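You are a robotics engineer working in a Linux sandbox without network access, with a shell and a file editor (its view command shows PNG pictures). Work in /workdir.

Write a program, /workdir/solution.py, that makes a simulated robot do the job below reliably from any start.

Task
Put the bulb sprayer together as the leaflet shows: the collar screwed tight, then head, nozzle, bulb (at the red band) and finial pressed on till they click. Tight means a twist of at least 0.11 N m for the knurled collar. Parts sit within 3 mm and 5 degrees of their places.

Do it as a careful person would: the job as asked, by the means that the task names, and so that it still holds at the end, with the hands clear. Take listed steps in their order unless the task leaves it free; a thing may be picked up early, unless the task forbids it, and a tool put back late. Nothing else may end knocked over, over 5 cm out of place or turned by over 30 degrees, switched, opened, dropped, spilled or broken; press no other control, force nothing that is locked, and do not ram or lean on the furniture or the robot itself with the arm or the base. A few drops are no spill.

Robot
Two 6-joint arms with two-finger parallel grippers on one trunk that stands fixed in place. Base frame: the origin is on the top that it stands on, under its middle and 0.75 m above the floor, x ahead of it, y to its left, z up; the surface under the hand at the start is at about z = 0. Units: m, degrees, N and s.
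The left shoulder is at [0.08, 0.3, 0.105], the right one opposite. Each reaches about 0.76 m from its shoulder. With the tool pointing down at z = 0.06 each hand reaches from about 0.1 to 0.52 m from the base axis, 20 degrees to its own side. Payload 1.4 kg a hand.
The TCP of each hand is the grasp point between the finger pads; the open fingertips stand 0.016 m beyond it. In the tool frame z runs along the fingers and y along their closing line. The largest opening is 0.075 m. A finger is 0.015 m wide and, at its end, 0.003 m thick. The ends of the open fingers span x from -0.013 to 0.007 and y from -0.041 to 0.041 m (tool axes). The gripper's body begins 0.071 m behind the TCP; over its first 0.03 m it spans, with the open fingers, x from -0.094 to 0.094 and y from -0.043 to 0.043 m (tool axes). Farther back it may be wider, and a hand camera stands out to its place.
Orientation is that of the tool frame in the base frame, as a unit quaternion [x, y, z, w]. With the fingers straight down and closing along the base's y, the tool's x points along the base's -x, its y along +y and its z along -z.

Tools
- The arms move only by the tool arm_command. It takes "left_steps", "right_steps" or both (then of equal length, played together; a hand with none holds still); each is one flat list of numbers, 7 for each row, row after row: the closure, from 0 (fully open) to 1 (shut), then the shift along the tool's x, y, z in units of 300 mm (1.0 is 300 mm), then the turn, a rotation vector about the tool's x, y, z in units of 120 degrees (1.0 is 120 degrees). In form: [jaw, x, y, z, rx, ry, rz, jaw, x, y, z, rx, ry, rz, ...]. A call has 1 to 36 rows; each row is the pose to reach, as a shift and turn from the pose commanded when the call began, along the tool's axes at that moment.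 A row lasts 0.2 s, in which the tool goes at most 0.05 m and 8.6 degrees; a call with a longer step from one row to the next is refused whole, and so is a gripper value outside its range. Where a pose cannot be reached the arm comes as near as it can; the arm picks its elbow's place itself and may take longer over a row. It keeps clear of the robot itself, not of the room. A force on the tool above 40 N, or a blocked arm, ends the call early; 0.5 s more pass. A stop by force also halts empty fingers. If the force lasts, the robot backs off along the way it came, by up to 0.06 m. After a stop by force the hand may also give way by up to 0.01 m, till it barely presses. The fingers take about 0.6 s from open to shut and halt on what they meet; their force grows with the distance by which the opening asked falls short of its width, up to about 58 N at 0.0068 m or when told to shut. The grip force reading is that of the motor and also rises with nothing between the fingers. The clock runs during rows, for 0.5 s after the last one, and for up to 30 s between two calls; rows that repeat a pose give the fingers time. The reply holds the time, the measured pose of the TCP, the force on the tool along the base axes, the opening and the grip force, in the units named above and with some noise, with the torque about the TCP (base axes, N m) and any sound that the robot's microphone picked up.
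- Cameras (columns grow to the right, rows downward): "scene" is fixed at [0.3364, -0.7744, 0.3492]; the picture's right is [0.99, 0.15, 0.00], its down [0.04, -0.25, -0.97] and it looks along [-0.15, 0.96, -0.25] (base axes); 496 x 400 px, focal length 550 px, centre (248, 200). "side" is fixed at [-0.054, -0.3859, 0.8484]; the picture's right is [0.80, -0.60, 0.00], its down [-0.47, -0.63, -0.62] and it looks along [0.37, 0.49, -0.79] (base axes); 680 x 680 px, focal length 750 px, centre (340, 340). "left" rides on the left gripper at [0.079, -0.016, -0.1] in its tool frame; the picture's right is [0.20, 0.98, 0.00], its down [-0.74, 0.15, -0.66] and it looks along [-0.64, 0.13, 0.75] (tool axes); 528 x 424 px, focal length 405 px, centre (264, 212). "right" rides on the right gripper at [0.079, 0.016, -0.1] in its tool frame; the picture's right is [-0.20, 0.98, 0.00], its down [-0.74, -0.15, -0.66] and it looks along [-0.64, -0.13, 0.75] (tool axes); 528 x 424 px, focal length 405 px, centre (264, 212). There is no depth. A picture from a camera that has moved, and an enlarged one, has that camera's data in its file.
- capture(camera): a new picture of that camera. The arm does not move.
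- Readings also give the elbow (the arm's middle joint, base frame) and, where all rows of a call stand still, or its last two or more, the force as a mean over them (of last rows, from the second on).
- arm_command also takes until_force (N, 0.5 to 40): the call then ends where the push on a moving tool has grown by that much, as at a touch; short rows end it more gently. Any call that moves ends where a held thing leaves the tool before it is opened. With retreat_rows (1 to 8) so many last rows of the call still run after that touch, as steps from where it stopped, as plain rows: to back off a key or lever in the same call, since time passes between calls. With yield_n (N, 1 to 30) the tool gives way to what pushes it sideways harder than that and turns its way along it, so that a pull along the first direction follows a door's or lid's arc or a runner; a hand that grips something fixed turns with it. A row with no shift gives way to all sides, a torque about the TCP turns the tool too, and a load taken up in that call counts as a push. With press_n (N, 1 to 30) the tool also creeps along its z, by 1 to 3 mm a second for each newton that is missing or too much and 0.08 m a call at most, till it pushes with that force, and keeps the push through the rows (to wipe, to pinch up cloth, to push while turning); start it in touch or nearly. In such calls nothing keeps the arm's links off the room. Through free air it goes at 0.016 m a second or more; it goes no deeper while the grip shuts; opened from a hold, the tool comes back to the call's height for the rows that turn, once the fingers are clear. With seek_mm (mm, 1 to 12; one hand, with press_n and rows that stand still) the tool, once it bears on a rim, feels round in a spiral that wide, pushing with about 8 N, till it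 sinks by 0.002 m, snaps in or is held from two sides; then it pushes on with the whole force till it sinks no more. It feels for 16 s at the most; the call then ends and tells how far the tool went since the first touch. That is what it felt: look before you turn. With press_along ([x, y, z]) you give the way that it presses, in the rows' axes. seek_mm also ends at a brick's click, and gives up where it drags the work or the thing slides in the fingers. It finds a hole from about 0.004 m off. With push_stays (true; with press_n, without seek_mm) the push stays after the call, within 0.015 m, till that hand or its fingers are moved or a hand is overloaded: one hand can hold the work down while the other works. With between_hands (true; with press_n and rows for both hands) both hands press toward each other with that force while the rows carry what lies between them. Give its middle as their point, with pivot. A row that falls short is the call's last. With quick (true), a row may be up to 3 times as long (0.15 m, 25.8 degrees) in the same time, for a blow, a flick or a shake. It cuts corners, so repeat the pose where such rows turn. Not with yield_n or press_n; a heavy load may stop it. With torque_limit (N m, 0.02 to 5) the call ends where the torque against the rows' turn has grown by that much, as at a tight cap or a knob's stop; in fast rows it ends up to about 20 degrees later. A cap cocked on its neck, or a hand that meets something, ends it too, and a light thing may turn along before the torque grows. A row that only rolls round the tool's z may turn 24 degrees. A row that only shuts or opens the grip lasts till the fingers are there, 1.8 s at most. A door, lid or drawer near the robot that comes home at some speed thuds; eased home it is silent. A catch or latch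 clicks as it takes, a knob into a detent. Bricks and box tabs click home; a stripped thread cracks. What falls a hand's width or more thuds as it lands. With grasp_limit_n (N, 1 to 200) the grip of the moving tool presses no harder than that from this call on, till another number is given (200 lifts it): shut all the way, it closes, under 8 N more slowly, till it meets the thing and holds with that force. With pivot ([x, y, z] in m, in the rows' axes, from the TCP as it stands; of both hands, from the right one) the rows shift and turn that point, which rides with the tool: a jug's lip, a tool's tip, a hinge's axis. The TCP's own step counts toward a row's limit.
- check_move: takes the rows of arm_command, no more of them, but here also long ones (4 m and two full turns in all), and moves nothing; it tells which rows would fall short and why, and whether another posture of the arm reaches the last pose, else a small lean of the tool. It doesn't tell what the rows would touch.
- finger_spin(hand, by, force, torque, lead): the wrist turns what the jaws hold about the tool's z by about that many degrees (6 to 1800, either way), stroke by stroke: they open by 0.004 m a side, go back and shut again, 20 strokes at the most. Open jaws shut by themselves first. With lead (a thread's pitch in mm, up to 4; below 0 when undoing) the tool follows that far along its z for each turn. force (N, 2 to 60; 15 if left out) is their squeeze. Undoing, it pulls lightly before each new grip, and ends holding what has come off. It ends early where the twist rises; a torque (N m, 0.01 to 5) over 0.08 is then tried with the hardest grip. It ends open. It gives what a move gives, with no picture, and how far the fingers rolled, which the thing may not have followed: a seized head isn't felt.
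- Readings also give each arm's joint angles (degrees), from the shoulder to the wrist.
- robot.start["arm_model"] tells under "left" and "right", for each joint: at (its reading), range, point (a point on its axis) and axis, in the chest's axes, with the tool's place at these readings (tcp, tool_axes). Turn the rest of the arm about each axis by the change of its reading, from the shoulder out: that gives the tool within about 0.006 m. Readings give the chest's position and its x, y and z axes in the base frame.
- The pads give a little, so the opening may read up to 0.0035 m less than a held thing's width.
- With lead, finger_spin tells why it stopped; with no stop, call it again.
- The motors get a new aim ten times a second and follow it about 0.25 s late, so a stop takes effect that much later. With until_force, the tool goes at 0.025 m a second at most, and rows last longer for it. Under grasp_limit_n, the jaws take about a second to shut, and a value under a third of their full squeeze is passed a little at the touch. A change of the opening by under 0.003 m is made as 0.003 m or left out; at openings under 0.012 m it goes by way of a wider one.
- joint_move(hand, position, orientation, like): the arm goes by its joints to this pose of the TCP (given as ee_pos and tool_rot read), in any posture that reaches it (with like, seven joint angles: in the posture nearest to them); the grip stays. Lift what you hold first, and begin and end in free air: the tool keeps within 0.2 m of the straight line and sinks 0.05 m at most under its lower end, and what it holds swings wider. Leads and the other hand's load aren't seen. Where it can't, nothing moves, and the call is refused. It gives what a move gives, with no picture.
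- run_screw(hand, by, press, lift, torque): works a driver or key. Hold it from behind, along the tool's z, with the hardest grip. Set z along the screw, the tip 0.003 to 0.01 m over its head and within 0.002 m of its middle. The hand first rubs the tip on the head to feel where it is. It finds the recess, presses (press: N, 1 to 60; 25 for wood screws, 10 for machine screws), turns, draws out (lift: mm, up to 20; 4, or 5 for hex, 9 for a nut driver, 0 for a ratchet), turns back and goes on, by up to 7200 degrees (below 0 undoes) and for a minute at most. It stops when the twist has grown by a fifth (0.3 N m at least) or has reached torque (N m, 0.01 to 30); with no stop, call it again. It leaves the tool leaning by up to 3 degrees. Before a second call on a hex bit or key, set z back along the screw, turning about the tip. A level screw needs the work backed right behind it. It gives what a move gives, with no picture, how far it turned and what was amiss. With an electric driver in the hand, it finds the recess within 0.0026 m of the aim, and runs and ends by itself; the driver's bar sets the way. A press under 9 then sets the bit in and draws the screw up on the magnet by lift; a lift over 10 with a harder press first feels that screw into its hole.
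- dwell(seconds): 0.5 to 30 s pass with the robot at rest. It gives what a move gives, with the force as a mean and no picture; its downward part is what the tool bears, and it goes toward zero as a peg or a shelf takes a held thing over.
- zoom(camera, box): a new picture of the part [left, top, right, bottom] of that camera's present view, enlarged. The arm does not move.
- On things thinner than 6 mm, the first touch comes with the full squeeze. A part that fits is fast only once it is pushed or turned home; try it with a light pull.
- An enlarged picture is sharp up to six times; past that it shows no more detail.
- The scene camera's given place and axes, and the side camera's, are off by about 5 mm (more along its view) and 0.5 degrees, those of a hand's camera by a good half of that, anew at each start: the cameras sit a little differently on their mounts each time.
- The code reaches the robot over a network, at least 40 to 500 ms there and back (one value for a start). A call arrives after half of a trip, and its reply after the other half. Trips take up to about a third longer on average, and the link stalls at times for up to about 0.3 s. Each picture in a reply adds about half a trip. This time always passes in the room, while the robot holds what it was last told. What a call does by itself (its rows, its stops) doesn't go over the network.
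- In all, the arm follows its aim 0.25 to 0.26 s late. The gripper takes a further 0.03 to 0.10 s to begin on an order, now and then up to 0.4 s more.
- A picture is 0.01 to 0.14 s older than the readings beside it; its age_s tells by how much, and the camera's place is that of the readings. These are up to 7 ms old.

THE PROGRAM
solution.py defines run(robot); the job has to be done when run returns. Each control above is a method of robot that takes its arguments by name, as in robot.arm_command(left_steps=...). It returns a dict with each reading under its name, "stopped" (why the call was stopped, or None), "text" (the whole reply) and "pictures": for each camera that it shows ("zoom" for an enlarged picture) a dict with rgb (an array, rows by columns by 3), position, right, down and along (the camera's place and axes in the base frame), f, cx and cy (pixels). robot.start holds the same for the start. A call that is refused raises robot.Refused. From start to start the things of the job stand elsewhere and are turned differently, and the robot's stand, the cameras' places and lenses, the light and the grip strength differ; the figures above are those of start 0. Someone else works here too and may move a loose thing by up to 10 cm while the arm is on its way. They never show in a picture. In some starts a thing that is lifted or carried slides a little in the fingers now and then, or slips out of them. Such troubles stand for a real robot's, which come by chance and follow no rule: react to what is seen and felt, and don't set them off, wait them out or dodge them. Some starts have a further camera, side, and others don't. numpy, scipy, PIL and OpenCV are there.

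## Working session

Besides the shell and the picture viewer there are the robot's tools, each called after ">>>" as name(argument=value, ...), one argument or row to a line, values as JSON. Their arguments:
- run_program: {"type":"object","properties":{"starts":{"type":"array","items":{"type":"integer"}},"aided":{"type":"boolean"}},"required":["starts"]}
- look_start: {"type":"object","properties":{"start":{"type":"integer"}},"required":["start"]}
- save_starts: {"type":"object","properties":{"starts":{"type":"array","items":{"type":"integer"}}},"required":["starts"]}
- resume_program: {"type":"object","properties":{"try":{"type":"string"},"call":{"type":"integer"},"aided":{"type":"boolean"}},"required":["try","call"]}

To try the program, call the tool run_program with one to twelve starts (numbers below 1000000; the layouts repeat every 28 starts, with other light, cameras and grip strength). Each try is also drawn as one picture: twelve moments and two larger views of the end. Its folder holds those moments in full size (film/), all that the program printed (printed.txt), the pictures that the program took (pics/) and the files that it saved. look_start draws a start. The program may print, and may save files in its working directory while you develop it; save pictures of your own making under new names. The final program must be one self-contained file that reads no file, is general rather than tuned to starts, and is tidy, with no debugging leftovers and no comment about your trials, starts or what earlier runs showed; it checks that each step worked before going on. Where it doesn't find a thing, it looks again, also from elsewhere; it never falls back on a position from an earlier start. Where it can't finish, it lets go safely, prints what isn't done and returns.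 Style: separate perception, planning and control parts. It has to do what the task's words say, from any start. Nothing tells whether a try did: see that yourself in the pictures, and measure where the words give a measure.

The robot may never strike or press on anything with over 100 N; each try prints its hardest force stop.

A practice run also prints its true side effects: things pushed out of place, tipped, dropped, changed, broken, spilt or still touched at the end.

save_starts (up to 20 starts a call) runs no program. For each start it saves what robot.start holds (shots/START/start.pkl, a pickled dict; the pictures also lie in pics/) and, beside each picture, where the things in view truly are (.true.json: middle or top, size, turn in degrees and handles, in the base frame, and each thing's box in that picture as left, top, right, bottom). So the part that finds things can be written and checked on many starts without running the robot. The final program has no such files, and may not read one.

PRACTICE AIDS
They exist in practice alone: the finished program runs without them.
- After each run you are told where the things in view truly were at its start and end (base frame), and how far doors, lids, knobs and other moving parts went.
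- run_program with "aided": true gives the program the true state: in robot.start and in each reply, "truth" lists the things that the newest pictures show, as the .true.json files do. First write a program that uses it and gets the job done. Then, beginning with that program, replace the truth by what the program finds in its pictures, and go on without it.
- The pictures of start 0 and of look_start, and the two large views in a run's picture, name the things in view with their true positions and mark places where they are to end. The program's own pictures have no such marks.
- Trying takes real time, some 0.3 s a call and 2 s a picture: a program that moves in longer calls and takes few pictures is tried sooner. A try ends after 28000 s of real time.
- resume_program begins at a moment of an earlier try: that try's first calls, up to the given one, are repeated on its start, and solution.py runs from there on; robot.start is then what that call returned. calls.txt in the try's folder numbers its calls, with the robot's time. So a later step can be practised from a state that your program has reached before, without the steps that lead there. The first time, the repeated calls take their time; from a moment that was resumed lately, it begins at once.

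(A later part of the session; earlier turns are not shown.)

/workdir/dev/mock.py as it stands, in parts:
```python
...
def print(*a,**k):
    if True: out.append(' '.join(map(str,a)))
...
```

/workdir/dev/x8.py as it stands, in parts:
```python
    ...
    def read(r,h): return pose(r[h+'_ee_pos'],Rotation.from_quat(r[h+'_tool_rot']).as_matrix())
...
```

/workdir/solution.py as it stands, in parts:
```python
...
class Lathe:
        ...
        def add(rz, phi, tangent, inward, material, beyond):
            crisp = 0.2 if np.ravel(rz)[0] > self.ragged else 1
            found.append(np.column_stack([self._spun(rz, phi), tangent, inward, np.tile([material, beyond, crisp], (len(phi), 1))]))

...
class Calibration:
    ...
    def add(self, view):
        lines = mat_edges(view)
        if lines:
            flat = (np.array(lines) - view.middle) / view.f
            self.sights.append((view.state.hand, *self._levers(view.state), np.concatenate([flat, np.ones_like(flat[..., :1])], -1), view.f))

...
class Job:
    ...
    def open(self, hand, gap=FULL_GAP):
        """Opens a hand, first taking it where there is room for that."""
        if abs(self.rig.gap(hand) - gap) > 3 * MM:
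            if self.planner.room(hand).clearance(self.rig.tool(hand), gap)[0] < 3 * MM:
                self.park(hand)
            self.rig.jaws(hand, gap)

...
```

```bash
cd /workdir && cat dev/wrap.py && python3 dev/wrap.py 34 && wc -l tmp/final.py && python3 -m py_compile tmp/final.py && echo ok && cat dev/mock.py | head -40
```

```text
# joins src/ into one file and wraps long lines inside brackets; the syntax tree stays the same
import ast,glob,io,tokenize,sys,re
LIMIT=120
text='\n\n\n'.join(open(f).read().strip('\n') for f in sorted(glob.glob('/workdir/src/[a-z]_*.py')))+'\n'
tree=ast.dump(ast.parse(text))
RANK={'for':0,'if':1,'else':1,'or':2,'and':3,',':0.5,'|':4,'&':4,'>':5,'<':5,'+':6,'-':6,'*':7,'/':7,'@':7}
def breaks(text):
    """line -> [(cost, column to cut at, column of the next token, indent)]"""
    out,stack={},[]; toks=[t for t in tokenize.generate_tokens(io.StringIO(text).readline)]; fs=0
    for p,t,n in zip([None]+toks,toks,toks[1:]):
        if t.type==tokenize.FSTRING_START: fs+=1
        if t.type==tokenize.FSTRING_END: fs-=1
        if fs or t.type not in(tokenize.OP,tokenize.NAME): continue
        if t.string in '([{' and t.type==tokenize.OP: stack.append(t)
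        elif t.string in ')]}' and t.type==tokenize.OP: stack.pop()
        elif stack and t.string in RANK:
            o=stack[-1]; line=t.start[0]
            if t.string==',':
                if n.start[0]==line and n.string not in ')]}': out.setdefault(line,[]).append((len(stack),0.5,t.end[1],n.start[1],o))
            elif p.end[0]==line and p.end[1]<t.start[1] and n.start[1]>t.end[1]:
                out.setdefault(line,[]).append((len(stack),RANK[t.string],p.end[1],t.start[1],o))
    return out
skip=set()
for _ in range(400):
    lines=text.split('\n'); long=[i for i,l in enumerate(lines) if len(l)>LIMIT and l not in skip]
    if not long: break
    i=long[0]; l=lines[i]; best=None
    for depth,rank,cut,nxt,o in breaks(text).get(i+1,[]):
        indent=o.end[1]; rest=len(l)-nxt
        if cut>LIMIT or indent>=nxt-6: continue
        tiny=o.string=='[' and o.start[1] and lines[o.start[0]-1][o.start[1]-1] not in ' ([{=' and not lines[o.start[0]-1][:o.start[1]].endswith('_')
        cost=depth*10+rank*1.5+40*(indent+rest>LIMIT)+0.25*max(indent-48,0)+0.03*(LIMIT-cut)+100*tiny+12*(rest<10)
        if best is None or cost<best[0]: best=cost,cut,nxt,indent
    if best is None or best[0]>float(sys.argv[1]): skip.add(l); continue
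    _,cut,nxt,indent=best; lines[i:i+1]=[l[:cut],' '*indent+l[nxt:]]; text='\n'.join(lines)
assert ast.dump(ast.parse(text))==tree
open('/workdir/tmp/final.py','w').write(text)
for i,l in enumerate(text.split('\n')):
    if len(l)>LIMIT: print(i+1,len(l),l)
2500 tmp/final.py
ok
# dry run of the job's control flow with a perfect robot and blind perception:  mock.py LAYOUT|RUN_FOLDER [seed]
import os,sys
os.environ['OPENBLAS_NUM_THREADS']='1'
os.chdir('/workdir')
exec(open('tmp/p1.py').read().split("if __name__")[0])
arg=sys.argv[1]; seed=int(sys.argv[2]) if len(sys.argv)>2 else 0
_truth=truth
def truth(s):
    T={}
    for f in glob.glob(f'shots/{s}/pics/*.true.json'):
        for t in json.load(open(f))['things']:
            if t['centre'][2]>-0.05: T[t['name'].split()[-1]]=t
    return T
class Robot:
    class Refused(Exception): pass
    def __init__(s):
        s.T={h:Planner.parking(h) for h in HANDS}; s.gap=dict.fromkeys(HANDS,FULL_GAP); s.width={h:0 for h in HANDS}; s.n=0; s.rows=0; s.start=dict(s.reply(),pictures=LENS)
    def reply(s):
        r=dict(text='',stopped=None,time_s=0)
        for h in HANDS:
            r[h+'_joint angles']=np.insert(solve_joints(h,s.T[h]),2,0); r[h+'_ee_pos']=s.T[h][:3,3]; r[h+'_tool_rot']=Rotation.from_matrix(s.T[h][:3,:3]).as_quat(); r[h+'_finger_gap']=s.gap[h]; r[h+'_ft_force']=np.zeros(3)
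        return r
    def check_move(s,**k): return dict(text="every row is in reach")
    def arm_command(s,**k):
        s.n+=1
        for h in HANDS:
            if h+'_steps' in k:
                R=np.reshape(k[h+'_steps'],(-1,7)); assert 1<=len(R)<=36; s.rows+=len(R); last=np.eye(4)
                for r in R:
                    D=pose(r[1:4]*0.3,Rotation.from_rotvec(np.radians(r[4:]*120)).as_matrix()); d=inverse(last)@D; last=D
                    v=np.degrees(Rotation.from_matrix(d[:3,:3]).as_rotvec())
                    if norm(d[:3,3])>0.05 or norm(v)>8.6: print('   STEP TOO LONG',norm(d[:3,3]),v); raise s.Refused('long')
                s.T[h]=s.T[h]@D; s.gap[h]=max((1-r[0])*FULL_GAP,s.width[h] if r[0]==1 else 0)
        return s.reply()
rb=Robot(); job=Job(rb); out=[]
if arg.isdigit(): sc,_=world(int(arg),seed); W=sc.poses; B=sc.board
else:
    st=pickle.load(open(arg,'rb')); W=st['poses']; B=st['board']
def survey(j):
    j.scene.board=B; j.scene.poses.update(W); j.rig.update()
```

```bash
cd /workdir && cp tmp/final.py solution.py && (timeout 100 python3 dev/mock.py 1 | tail -30) ; cat dev/off.py | head -40; python3 -m pyflakes solution.py 2>&1 | head
```

```text
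1 fla:l -5/4 LAY rin:l 0/0 tub:l -15/14 col:l 0/0 gcl32 gcl32 gcl32 gcl32 gcl32 hea:r 70/30 noz:r -90/0 fla:l -10/17 bul:r 90/0 fla:l 0/45 fin:l -80/19 The sprayer is together. | calls 160 rows 1141 45s
# offline helpers
import os,sys,glob,pickle,json,time
os.environ.setdefault('OPENBLAS_NUM_THREADS','1')
for f in sorted(glob.glob('/workdir/src/[a-z]_*.py')): exec(compile(open(f).read(),f,'exec'))
np.set_printoptions(precision=4,suppress=True,linewidth=170)
def oldviews(run):
    L=pickle.load(open(run+'/log.pkl','rb')); V=[]; last={}; way={}
    for e in L:
        h=e['cam']; p=e['pic']; G=pose(p['position'],axes(p['along'],np.asarray(p['right']))); v=View(p,G,None); v.given=G; v.hand=h; q=solve_joints(h,v.given@inverse(camera_mount(h)))
        w=way.get(h,np.zeros(6)); d=q-last.get(h,q); w=np.where(np.abs(d)>0.5,np.sign(d),w); way[h]=w; last[h]=q
        v.state=ArmState(h,q,w,e['st'][h+'_finger_gap']); v.tag=e['tag']; v.truth=e['st'].get('truth'); V.append(v)
    return V
def draw(view,bodies,others=(),k=1):
    im=cv2.resize(view.rgb,None,fx=k,fy=k,interpolation=cv2.INTER_CUBIC); solids=[s for b in bodies for s in b.solids()]+list(others)
    for b,c in zip(bodies,[(0,255,0),(0,255,255),(255,0,255),(255,255,0)]*5):
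        o=Outline(view,b,solids,160)
        for u in (o.pixels+0.5)*k-0.5: cv2.circle(im,tuple(int(x) for x in np.rint(u*16)),14,c,-1,cv2.LINE_AA,4)
    return im
def sheet(ims,cols,w=None,out='/workdir/tmp/a.png'):
    if w: ims=[cv2.resize(i,(w,int(w*424/528)),interpolation=cv2.INTER_AREA) for i in ims]
    ims=list(ims)
    while len(ims)%cols: ims.append(ims[0]*0)
    cv2.imwrite(out,np.vstack([np.hstack(ims[i:i+cols]) for i in range(0,len(ims),cols)])[:,:,::-1])
def label(im,t): cv2.putText(im,t,(3,20),0,0.6,(0,0,0),4); cv2.putText(im,t,(3,20),0,0.6,(255,255,0),1); return im
def loadviews(path):
    V=[]
    for d in pickle.load(open(path,'rb')):
        v=View(dict(rgb=d['rgb'],f=d['f'],cx=d['middle'][0]+0.5,cy=d['middle'][1]+0.5),d['pose'],ArmState(**d['state'])); v.grippers=d['grippers']; v.balls=d['balls']; V.append(v)
    return V
def load_ck(path):
    st=pickle.load(open(path,'rb')); cal=Calibration(); cal.__dict__.update(st['cal']); sc=Scene(); sc.__dict__.update(st['scene'])
    return sc,Planner(sc,cal,st['lens'])
python3.13: No module named pyflakes
```

```bash
cd /workdir && sed -n 1,420p solution.py
```

```text
"""Puts the bulb sprayer together: ring, dip tube, collar, head, nozzle, bulb, finial.

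Sections: geometry and kinematics, models of the parts, perception, planning, control, the job.
Lengths are in metres and angles in degrees unless a name or comment says otherwise.
A pose is a 4 x 4 matrix in the base frame.
"""
import copy
import functools
import itertools
import re
from dataclasses import dataclass, replace

import cv2
import numpy as np
from scipy.linalg import block_diag
from scipy.spatial.distance import cdist
from scipy.spatial.transform import Rotation

cv2.setNumThreads(1)

MM = 0.001
X, Y, Z = np.eye(3)
HANDS = ("left", "right")
OTHER = {"left": "right", "right": "left"}


class Failed(Exception):
    """A step did not work."""


class Lost(Failed):
    """A thing is not where it was believed to be."""

    def __init__(self, name):
        super().__init__(f"the {name} is not where it was")
        self.name = name


# ======================================================================================
# Geometry and kinematics
# ======================================================================================

def norm(v):
    return np.linalg.norm(v, axis=-1)


def unit(v):
    v = np.asarray(v, float)
    return v / np.maximum(norm(v), 1e-12)[..., None]


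def angle_between(a, b):
    return float(np.degrees(np.arccos(np.clip(unit(a) @ unit(b), -1, 1))))


def turn(axis, degrees):
    """Rotation matrix (or a stack of them) about an axis."""
    return Rotation.from_rotvec(np.multiply.outer(np.radians(degrees), unit(axis))).as_matrix()


def turn_between(a, b):
    """The smallest rotation that takes direction a to direction b."""
    axis = np.cross(a, b)
    return turn(axis, angle_between(a, b)) if norm(axis) > 1e-9 else np.eye(3)


def axes(z, x):
    """Rotation with the given z axis and its x axis as near to x as can be."""
    z = unit(z)
    x = unit(x - z * np.dot(x, z))
    return np.column_stack([x, np.cross(z, x), z])


def pose(position=(0, 0, 0), rotation=np.eye(3)):
    """A pose, or a stack of them."""
    position, rotation = np.asarray(position, float), np.asarray(rotation, float)
    out = np.zeros(np.broadcast_shapes(position.shape[:-1], rotation.shape[:-2]) + (4, 4))
    out[..., :3, :3], out[..., :3, 3], out[..., 3, 3] = rotation, position, 1
    return out


inverse = np.linalg.inv


def apply(T, points):
    return np.asarray(points) @ T[:3, :3].T + T[:3, 3]


def shifted(T, shift):
    out = np.array(T)
    out[..., :3, 3] += shift
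    return out


def twisted(T, twist, centre):
    """The pose turned about a centre by twist[3:] (radians) and shifted by twist[:3]."""
    R = Rotation.from_rotvec(twist[3:]).as_matrix()
    return pose(centre + twist[:3] + R @ (T[:3, 3] - centre), R @ T[:3, :3])


def twist_between(A, B, centre):
    """The twist about a centre that takes pose A to pose B."""
    D = B @ inverse(A)
    return np.r_[apply(D, centre) - centre, Rotation.from_matrix(D[:3, :3]).as_rotvec()]


def line_between(A, B, step=0.02, step_angle=6.0):
    """Poses on the straight way from A (left out) to B."""
    twist = twist_between(A, B, A[:3, 3])
    count = max(1, int(np.ceil(max(norm(twist[:3]) / step, np.degrees(norm(twist[3:])) / step_angle))))
    return np.array([twisted(A, twist * k / count, A[:3, 3]) for k in range(1, count + 1)])


# The arms: where each stands, the lengths of its links and the ranges of its joints.
SIDE = {"left": 1, "right": -1}
BASE = {hand: np.array([0.06, 0.3 * side, 0.105]) for hand, side in SIDE.items()}
SHOULDER_OFFSET, UPPER_ARM, FOREARM, WRIST_DROP = 0.02, 0.264, np.array([0.245, 0, 0.06]), 0.074
WRIST_TO_TCP = np.array([0.044, 0, 0.1662])
# The shoulder could go further back, but the upper arm would then sweep what is behind the robot.
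JOINT_LOW = np.array([-148, -48, 2, -88, 2, -118.0])
JOINT_HIGH = np.array([173, 118, 175, 88, 178, 118.0])
DOWN = np.diag([-1.0, 1, -1])


def chain(hand, q):
    """Frames of the six links and of the tool for joint angles q (..., 6)."""
    q, side = np.asarray(q, float), SIDE[hand]
    steps = [(BASE[hand], Z, -side * q[..., 0]), (X * SHOULDER_OFFSET, Y, q[..., 1]),
             (Z * UPPER_ARM, Y, q[..., 2] - 90), (FOREARM, Y, q[..., 3] - 90),
             (-Z * WRIST_DROP, X, side * (q[..., 4] - 90)), (0 * Z, Z, side * q[..., 5])]
    frames, T = [], np.eye(4)
    for offset, axis, angle in steps:
        T = T @ pose(offset, turn(axis, angle))
        frames.append(T)
    return frames + [T @ pose(DOWN @ WRIST_TO_TCP, DOWN)]


def forward(hand, q):
    return chain(hand, q)[-1]


def solve_joints(hand, T):
    """Joint angles for tool poses (..., 4, 4); NaN where the arm is too short."""
    side, R = SIDE[hand], T[..., :3, :3]
    wrist = T[..., :3, 3] - R @ WRIST_TO_TCP - BASE[hand]
    swing = np.degrees(np.arctan2(wrist[..., 1], wrist[..., 0]))
    M = turn(Z, -swing) @ R @ DOWN
    pitch = np.arctan2(M[..., 0, 2], M[..., 2, 2])
    lean = -np.degrees(np.arcsin(np.clip(M[..., 1, 2], -1, 1)))
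    roll = np.degrees(np.arctan2(M[..., 1, 0], M[..., 1, 1]))
    out = norm(wrist[..., :2]) - SHOULDER_OFFSET + WRIST_DROP * np.sin(pitch)
    up = wrist[..., 2] + WRIST_DROP * np.cos(pitch)
    fore = norm(FOREARM)
    cosine = (out ** 2 + up ** 2 - UPPER_ARM ** 2 - fore ** 2) / (2 * UPPER_ARM * fore)
    bend = np.arccos(np.where(np.abs(cosine) < 1, cosine, np.nan))
    shoulder = np.degrees(np.arctan2(out, up) - np.arctan2(fore * np.sin(bend), UPPER_ARM + fore * np.cos(bend)))
    elbow = np.degrees(bend + np.arctan2(FOREARM[2], FOREARM[0]))
    return np.stack([-side * swing, shoulder, elbow, np.degrees(pitch) + 180 - shoulder - elbow,
                     90 + side * lean, side * roll], axis=-1)


def joint_margin(q):
    """Degrees to the nearest joint stop; the elbow counts as stopped before it is straight."""
    low = np.maximum(JOINT_LOW, [-999, -999, 28, -999, -999, -999])
    return np.nan_to_num(np.minimum(q - low, JOINT_HIGH - q).min(axis=-1), nan=-99)


def jacobian(hand, q):
    """Twist of the tool about its TCP for each radian of each joint."""
    frames, side = chain(hand, q), SIDE[hand]
    spins = np.array([T[:3, :3] @ a for T, a in zip(frames, (-side * Z, Y, Y, Y, side * X, side * Z))])
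    levers = frames[-1][:3, 3] - np.array([T[:3, 3] for T in frames[:6]])
    return np.hstack([np.cross(spins, levers), spins]).T, frames


# For each heavy link: its number, its mass (kg) and its centre.
LINK_MASSES = [(1, 1.2, (0, 0, 0.13)), (2, 1.0, (0.12, 0, 0.03)), (3, 0.45, (0.017, 0, -0.074)),
               (5, 0.7, (-0.005, 0, -0.06))]


def gravity_torques(J, frames):
    """Torque (N m) that the arm's own weight puts on each joint."""
    torque = np.zeros(6)
    for link, mass, centre in LINK_MASSES:
        lever = apply(frames[link], centre) - frames[-1][:3, 3]
        torque[:link + 1] -= 9.81 * mass * (J[2] + np.cross(J[3:].T, lever)[:, 2])[:link + 1]
    return torque


def camera_mount(hand):
    """Nominal pose of a hand's camera (x right, y down, z along) in the tool frame."""
    side = SIDE[hand]
    return pose([0.0787, -0.0164 * side, -0.1003],
                axes([-0.6427, 0.1332 * side, 0.7545], np.array([0.2031 * side, 0.9792, 0])))


# ======================================================================================
# Models of the parts and of the gripper
# ======================================================================================

NONE, BRASS, SILVER, GLASS, RED, GREEN, WHITE, WOOD, DARK = range(9)


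class Lathe:
    """A turned solid. Its outline is rows of radius and height (mm), from the foot outward and up,
    each with the material of the face that begins there. Beyond the radius `ragged` its edges are not crisp."""

    GRID = 0.25 * MM
    REACH = 0.012

    def __init__(self, rows, placed=np.eye(4), ragged=np.inf):
        rows = np.array(rows, float)
        self.rz, self.material, self.placed, self.ragged = rows[:, :2] * MM, rows[:, 2].astype(int), placed, ragged * MM
        self.along = unit(np.roll(self.rz, -1, 0) - self.rz)
        self.normal = np.column_stack([self.along[:, 1], -self.along[:, 0]])
        self.low = self.rz[:, 1].min() - self.REACH
        size = np.array([self.rz[:, 0].max(), self.rz[:, 1].max() - self.low]) + self.REACH
        cells = np.stack(np.meshgrid(*(np.arange(0, s, self.GRID) for s in size), indexing="ij"), -1) + [0, self.low]
        nearest, inside = np.full(cells.shape[:2], np.inf), np.zeros(cells.shape[:2], bool)
        for a, b in zip(self.rz, np.roll(self.rz, -1, 0)):
            if a[0] or b[0]:
                share = np.clip((cells - a) @ (b - a) / ((b - a) @ (b - a)), 0, 1)
                nearest = np.minimum(nearest, norm(cells - a - share[..., None] * (b - a)))
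            if a[1] != b[1]:
                crossing = a[0] + (cells[..., 1] - a[1]) * (b[0] - a[0]) / (b[1] - a[1])
                inside ^= ((a[1] > cells[..., 1]) != (b[1] > cells[..., 1])) & (cells[..., 0] < crossing)
        self.field = np.where(inside, -nearest, nearest).astype(np.float32)

    def distance(self, points):
        """Signed distance of points (in the part's frame) from the surface."""
        local = (points - self.placed[:3, 3]) @ self.placed[:3, :3]
        r, z = np.hypot(local[..., 0], local[..., 1]) / self.GRID, (local[..., 2] - self.low) / self.GRID
        i, j = np.minimum(r, self.field.shape[0] - 1), np.clip(z, 0, self.field.shape[1] - 1)
        return self.field[(i + 0.5).astype(int), (j + 0.5).astype(int)] + np.hypot(r - i, z - j) * self.GRID

    @staticmethod
    def _spun(rz, phi):
        rz = np.broadcast_to(rz, (len(phi), 2))
        return np.column_stack([rz[:, 0] * np.cos(phi), rz[:, 0] * np.sin(phi), rz[:, 1]])

    def edges(self, eye, spacing):
        """Edges that an eye (in the part's frame) could see, as rows of point, tangent,
        direction into the face, material of that face, material beyond the edge and crispness."""
        eye = (eye - self.placed[:3, 3]) @ self.placed[:3, :3]
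        far, bearing = np.hypot(eye[0], eye[1]), np.arctan2(eye[1], eye[0])
        found = []

        def add(rz, phi, tangent, inward, material, beyond):
            crisp = 0.2 if np.ravel(rz)[0] > self.ragged else 1
            found.append(np.column_stack([self._spun(rz, phi), tangent, inward,
                                          np.tile([material, beyond, crisp], (len(phi), 1))]))

        for i, (r, z) in enumerate(self.rz):
            before, after = self.material[i - 1], self.material[i]
            end = self.rz[(i + 1) % len(self.rz)]
            if r > 0:
                phi = np.linspace(0, 2 * np.pi, max(12, int(2 * np.pi * r / spacing)), endpoint=False) + bearing
                facing = [self.normal[k, 0] * (far * np.cos(phi - bearing) - r) + self.normal[k, 1] * (eye[2] - z) > 0
                          for k in (i - 1, i)]
                convex = self.normal[i - 1] @ self.along[i] < 0
                crease = before != after or self.along[i - 1] @ self.along[i] < 0.6
                for use, way, material, beyond in ((facing[0] & ~facing[1] & convex, -self.along[i - 1], before, NONE),
                                                   (facing[1] & ~facing[0] & convex, self.along[i], after, NONE),
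                                                   (facing[0] & facing[1] & crease, self.along[i], after, before)):
                    if material != NONE and use.any():
                        add((r, z), phi[use], self._spun((1, 0), phi[use] + np.pi / 2), self._spun(way, phi[use]),
                            material, beyond)
            nr, nz = self.normal[i]
            if nr > 0.1 and after != NONE and abs(nr * r - nz * (eye[2] - z)) < nr * far:
                count = max(1, int(norm(end - (r, z)) / spacing))
                rz = self.rz[i] + np.outer((np.arange(count) + 0.5) / count, end - self.rz[i])
                for sign in (1, -1):
                    phi = np.full(count, bearing + sign * np.arccos((nr * r - nz * (eye[2] - z)) / (nr * far)))
                    add(rz, phi, self._spun(self.along[i], phi), -self._spun(self.normal[i], phi), after, NONE)
        rows = np.vstack(found) if found else np.zeros((0, 12))
        R = self.placed[:3, :3]
        return np.column_stack([apply(self.placed, rows[:, :3]), rows[:, 3:6] @ R.T, rows[:, 6:9] @ R.T, rows[:, 9:]])

    def rims(self):
        """Points round each corner of the outline."""
        return apply(self.placed,
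                     np.vstack([self._spun(rz, np.radians(np.arange(0, 360, 22.5))) for rz in self.rz if rz[0]]))

    def skin(self, spacing):
        """Points spread over the surface, as rows of point, outward normal and material."""
        found = []
        for start, end, normal, material in zip(self.rz, np.roll(self.rz, -1, 0), self.normal, self.material):
            count = max(1, round(norm(end - start) / spacing))
            for k in range(count if start[0] or end[0] else 0):
                rz = start + (end - start) * (k + 0.5) / count
                phi = np.linspace(0, 2 * np.pi, max(4, int(2 * np.pi * rz[0] / spacing)), endpoint=False) + 0.4 * k
                found.append(np.column_stack([apply(self.placed, self._spun(rz, phi)),
                                              self._spun(normal, phi) @ self.placed[:3, :3].T,
                                              np.full(len(phi), material)]))
        return np.vstack(found)


class Shape:
    """A rigid thing made of turned solids."""

    def __init__(self, *lathes, spacing=2.5 * MM):
        self.lathes = lathes
        skin = np.vstack([lathe.skin(spacing) for lathe in lathes])
        self.skin = skin[self.distance(skin[:, :3]) > -0.4 * MM]
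        self.coloured = self.skin[np.isin(self.skin[:, 6], (NONE, DARK), invert=True)]
        self.shares = np.bincount(self.coloured[:, 6].astype(int), minlength=DARK + 1) / len(self.coloured)
        self.hull = np.vstack([lathe.rims() for lathe in lathes])
        self.centre = (self.hull.min(0) + self.hull.max(0)) / 2 * Z
        self.radius = norm(self.hull - self.centre).max()

    def distance(self, points):
        return np.min([lathe.distance(points) for lathe in self.lathes], axis=0)

    def edges(self, eye, spacing):
        return np.vstack([lathe.edges(eye, spacing) for lathe in self.lathes])


# Every part has its axis along z and is put on in the direction -z. The head's red band is at +x.
CROSS_HEIGHT, CROSS_HALF, PIN_LENGTH = 22.2 * MM, 19 * MM, 8 * MM
PIN = [(0, 0, BRASS), (1.8, 0, BRASS), (2.85, 1.8, BRASS)]
SHAPES = {
    "flacon": Shape(
        Lathe([(0, 0, GLASS), (24.5, 0, GLASS), (34.1, 12.7, GLASS), (35.3, 29.4, GLASS), (27, 48.7, GLASS),
               (13, 55.7, GLASS), (9.7, 55.7, GLASS), (9.7, 78, GLASS), (5.7, 78, GLASS), (5.7, 60, NONE),
               (0, 60, NONE)]), spacing=5 * MM),
    "ring": Shape(
        Lathe([(10.6, 0, SILVER), (15.8, 0, SILVER), (16.7, 3, SILVER), (16.7, 7, SILVER), (15.8, 10, SILVER),
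               (10.6, 10, SILVER)], ragged=12)),
    "tube": Shape(
        Lathe([(0, -60, NONE), (1.8, -60, WHITE), (1.8, -6, NONE), (4.8, -6, NONE), (4.8, 0, NONE), (9, 0, WHITE),
               (9, 2, WHITE), (4.6, 2, BRASS), (4.6, 19, BRASS), (3.6, 20, BRASS), (0, 20, NONE)])),
    "collar": Shape(
        Lathe([(10.3, 0, BRASS), (13, 0, BRASS), (13.7, 4, BRASS), (13.7, 12, BRASS), (13, 16, BRASS),
               (5.6, 16, BRASS), (5.6, 12.8, NONE), (10.3, 12.8, NONE)])),
    "head": Shape(
        Lathe([(5.4, 0, BRASS), (8.3, 0, BRASS), (9, 0.7, BRASS), (9, 15.2, BRASS), (8.3, 15.9, BRASS),
               (0, 15.9, NONE), (0, 13, NONE), (5.4, 13, BRASS)]),
        Lathe([(0, -19, DARK), (3.2, -19, BRASS), (6.9, -19, BRASS), (7.5, -18.4, SILVER), (7.5, -11.8, BRASS),
               (7.5, 11.8, RED), (7.5, 18.4, BRASS), (6.9, 19, BRASS), (3.2, 19, DARK), (0, 19, NONE)],
              pose(Z * CROSS_HEIGHT, axes(X, Z))),
        Lathe([(0, 24, BRASS), (5.8, 24, BRASS), (5.8, 30.8, BRASS), (2.9, 30.8, BRASS), (2.9, 36.6, BRASS),
               (2, 37.5, BRASS), (0, 37.5, NONE)])),
    "nozzle": Shape(
        Lathe(PIN + [(2.85, 8, SILVER), (6.5, 8, SILVER), (6.5, 24, SILVER), (2.3, 34, SILVER), (0, 34, NONE)])),
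    "bulb": Shape(
        Lathe(PIN + [(2.85, 8, BRASS), (6.2, 8, BRASS), (6.2, 30, RED), (8, 30, RED), (12.8, 33, RED), (17, 42, RED),
                     (17, 66, RED), (12.6, 75, RED), (8, 78, RED), (6.4, 78, BRASS), (4.6, 83, BRASS), (0, 83, NONE)]),
        spacing=3.5 * MM),
    "finial": Shape(
        Lathe([(3.4, 0, BRASS), (6, 0, BRASS), (6.5, 0.5, BRASS), (6.5, 9, GREEN), (8.5, 13.2, GREEN),
               (7.2, 19.4, GREEN), (2.1, 26, GREEN), (0, 26, NONE), (0, 8, NONE), (3.4, 8, BRASS)])),
}

# How far each part's axis leans when it rests on a flat top, the likeliest way first.
REST_TILTS = {"flacon": (0,), "ring": (0, 90), "tube": (83.5, 104), "collar": (0, 180, 90), "head": (101, 0),
              "nozzle": (90,), "bulb": (72, 90), "finial": (99, 81, 0, 180)}


def resting(name, place, tilt, yaw, spin=0):
    """Pose of a part with its middle over a place on the top that bears it."""
    shape, R = SHAPES[name], turn(Z, yaw) @ turn(X, tilt) @ turn(Z, spin)
    return pose(place - R @ shape.centre * [1, 1, 0] - Z * (shape.hull @ R[2]).min(), R)


# The kit board and the mat on it.
BOARD_TOP = 0.009
BOARD_HALF, MAT_HALF = np.array([0.115, 0.28]), np.array([0.107, 0.272])


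def box_distance(points, low, high):
    beyond = np.maximum(np.asarray(low) - points, points - np.asarray(high))
    return norm(np.maximum(beyond, 0)) + np.minimum(beyond.max(-1), 0)


def box_points(low, high, spacing):
    """Points on the faces of a box."""
    ticks = [np.linspace(a, b, 2 + int((b - a) / spacing)) for a, b in zip(low, high)]
    grid = np.stack(np.meshgrid(*ticks), -1).reshape(-1, 3)
    return grid[box_distance(grid, low, high) > -1e-6]


def balls(points, radius=0.0):
    return np.column_stack([points, np.broadcast_to(radius, len(points))])


# The tube's stand and the two cradles, as boxes (mm) from the middle of the board's top.
FIXTURE_BOXES = [[((42, 207, 0), (48, 213, 56)), ((42, 227, 0), (48, 233, 56)), ((33, 208, 56), (57, 232, 63))],
                 [((-55, -218, 0), (-35, -212, 11)), ((-55, -209, 0), (-35, -205, 7.5))],
                 [((55, -162.5, 0), (75, -154.5, 17)), ((53, -206, 0), (77, -186, 4))]]
FIXTURES = [np.vstack([box_points(np.array(low) * MM, np.array(high) * MM, 3.5 * MM) for low, high in boxes])
            for boxes in FIXTURE_BOXES]

# Where the parts in the stand and the cradles lie, from the same point.
STOWED = {"tube": pose(np.array([45, 220, 63]) * MM), "nozzle": pose(np.array([-45, -228, 14]) * MM, axes(Y, Z)),
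          "bulb": pose(np.array([65, -142.5, 20]) * MM, axes(-Y, Z))}

# Where each part sits when it is on, in the flacon's frame, and how far it travels on the way there.
HEAD_SEAT = 83.2 * MM
SEATS = {"ring": pose(Z * 55.7 * MM), "tube": pose(Z * 78 * MM), "collar": pose(Z * 67.2 * MM),
         "head": pose(Z * HEAD_SEAT),
         "nozzle": pose([PIN_LENGTH - CROSS_HALF, 0, HEAD_SEAT + CROSS_HEIGHT], axes(-X, Z)),
         "bulb": pose([CROSS_HALF - PIN_LENGTH, 0, HEAD_SEAT + CROSS_HEIGHT], axes(X, Z)),
         "finial": pose(Z * (HEAD_SEAT + 30.8 * MM))}
TRAVEL = {"ring": 22.3 * MM, "tube": 60 * MM, "collar": 30.8 * MM, "head": 14.8 * MM, "nozzle": PIN_LENGTH,
          "bulb": PIN_LENGTH, "finial": 6.7 * MM}

# One finger's outline as its camera sees it (mm, tool axes; y counts from the pad outward).
FINGER_OUTLINE = np.array([[7, 23.7, -51], [7, 7.6, -11.8], [7, 2.7, 15], [7, 1.5, 15.5], [7, 0.1, 15.6],
                           [-4.5, 0.2, 15.5], [-16.3, 0.2, 2], [-38.5, 1, -25], [-74.4, 5.3, -41]]) * MM
FINGER_FRONT, FINGER_TIP, FINGER_ROOT, FULL_GAP = 7 * MM, 15.7 * MM, -0.071, 0.075
FINGER_BACK = np.array([[-100, -76, -40, -17, -5], [-46, -41, -25, 2, 15.7]]) * MM
FINGER_THICKNESS = np.array([[-52, -11.8, 15.7], [24, 7.6, 2.7]]) * MM
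PALM = np.array([[-100, -48, -85], [10, 48, -55]]) * MM


def gripper_distance(points, gap):
    """About how far points (tool frame) lie from the fingers and the palm."""
    x, y, z = points[..., 0], np.abs(points[..., 1]) - gap / 2, points[..., 2]
    below = (z - np.interp(x, *FINGER_BACK)) * np.where(x < FINGER_BACK[0, -1], 0.66, 1)
    beyond = np.stack([np.maximum(x - FINGER_FRONT, FINGER_BACK[0, 0] - x),
```

```bash
cd /workdir && cat > tmp/names.py <<'E'
import ast,builtins,symtable,re
src=open('solution.py').read()
top=symtable.symtable(src,'s','exec')
G={s.get_name() for s in top.get_symbols() if s.is_assigned() or s.is_imported() or s.is_namespace()}|set(dir(builtins))
def walk(t):
    for s in t.get_symbols():
        if s.is_global() and s.is_referenced() and s.get_name() not in G: print('undefined',t.get_name(),s.get_name())
    for c in t.get_children(): walk(c)
walk(top)
tree=ast.parse(src)
defs=set()
for n in ast.walk(tree):
    if isinstance(n,(ast.FunctionDef,ast.ClassDef)): defs.add(n.name)
    if isinstance(n,ast.Attribute) and isinstance(n.ctx,ast.Store): defs.add(n.attr)
    if isinstance(n,ast.ClassDef):
        for b in n.body:
            for m in ast.walk(b) if isinstance(b,(ast.Assign,ast.AnnAssign)) else []:
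                if isinstance(m,ast.Name): defs.add(m.id)
used={n.attr for n in ast.walk(tree) if isinstance(n,ast.Attribute) and isinstance(n.ctx,ast.Load) and not(isinstance(n.value,ast.Name) and n.value.id in('np','cv2','itertools','re','copy','functools','Rotation'))}
print(sorted(used-defs))
print([l for l in src.split('\n') if re.search(r'\bopen\(|pickle|truth|debug|import os|imwrite',l)])
E
python3 tmp/names.py; grep -n "print(" solution.py
```

```text
['LinAlgError', 'Refused', 'T', 'all', 'any', 'append', 'argmax', 'argmin', 'as_matrix', 'as_rotvec', 'astype', 'at', 'capture', 'check_move', 'choice', 'clear', 'copy', 'default_rng', 'discard', 'fromkeys', 'get', 'integers', 'inv', 'items', 'join', 'lstsq', 'magnitude', 'max', 'mean', 'min', 'outer', 'pop', 'ravel', 'reshape', 'shape', 'split', 'start', 'startswith', 'sum', 'svd', 'tolist', 'transpose', 'uniform', 'values', 'zoom']
['    def open(self, hand, gap=FULL_GAP):', '        self.open(hand, gap)', '        self.open(hand)', '            self.open(hand, pick.width + 2 * JAW_ROOM)', '        self.open(hand)', '            self.open(hand)']
2463:                print(f"Mishap: {failure}.")
2476:                print(f"Mishap while withdrawing: {failure}.")
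2496:            print("Not done: " + ", ".join(title for title, *_ in STEPS[done:]) + ".")
2499:        print("The sprayer is together.")
```

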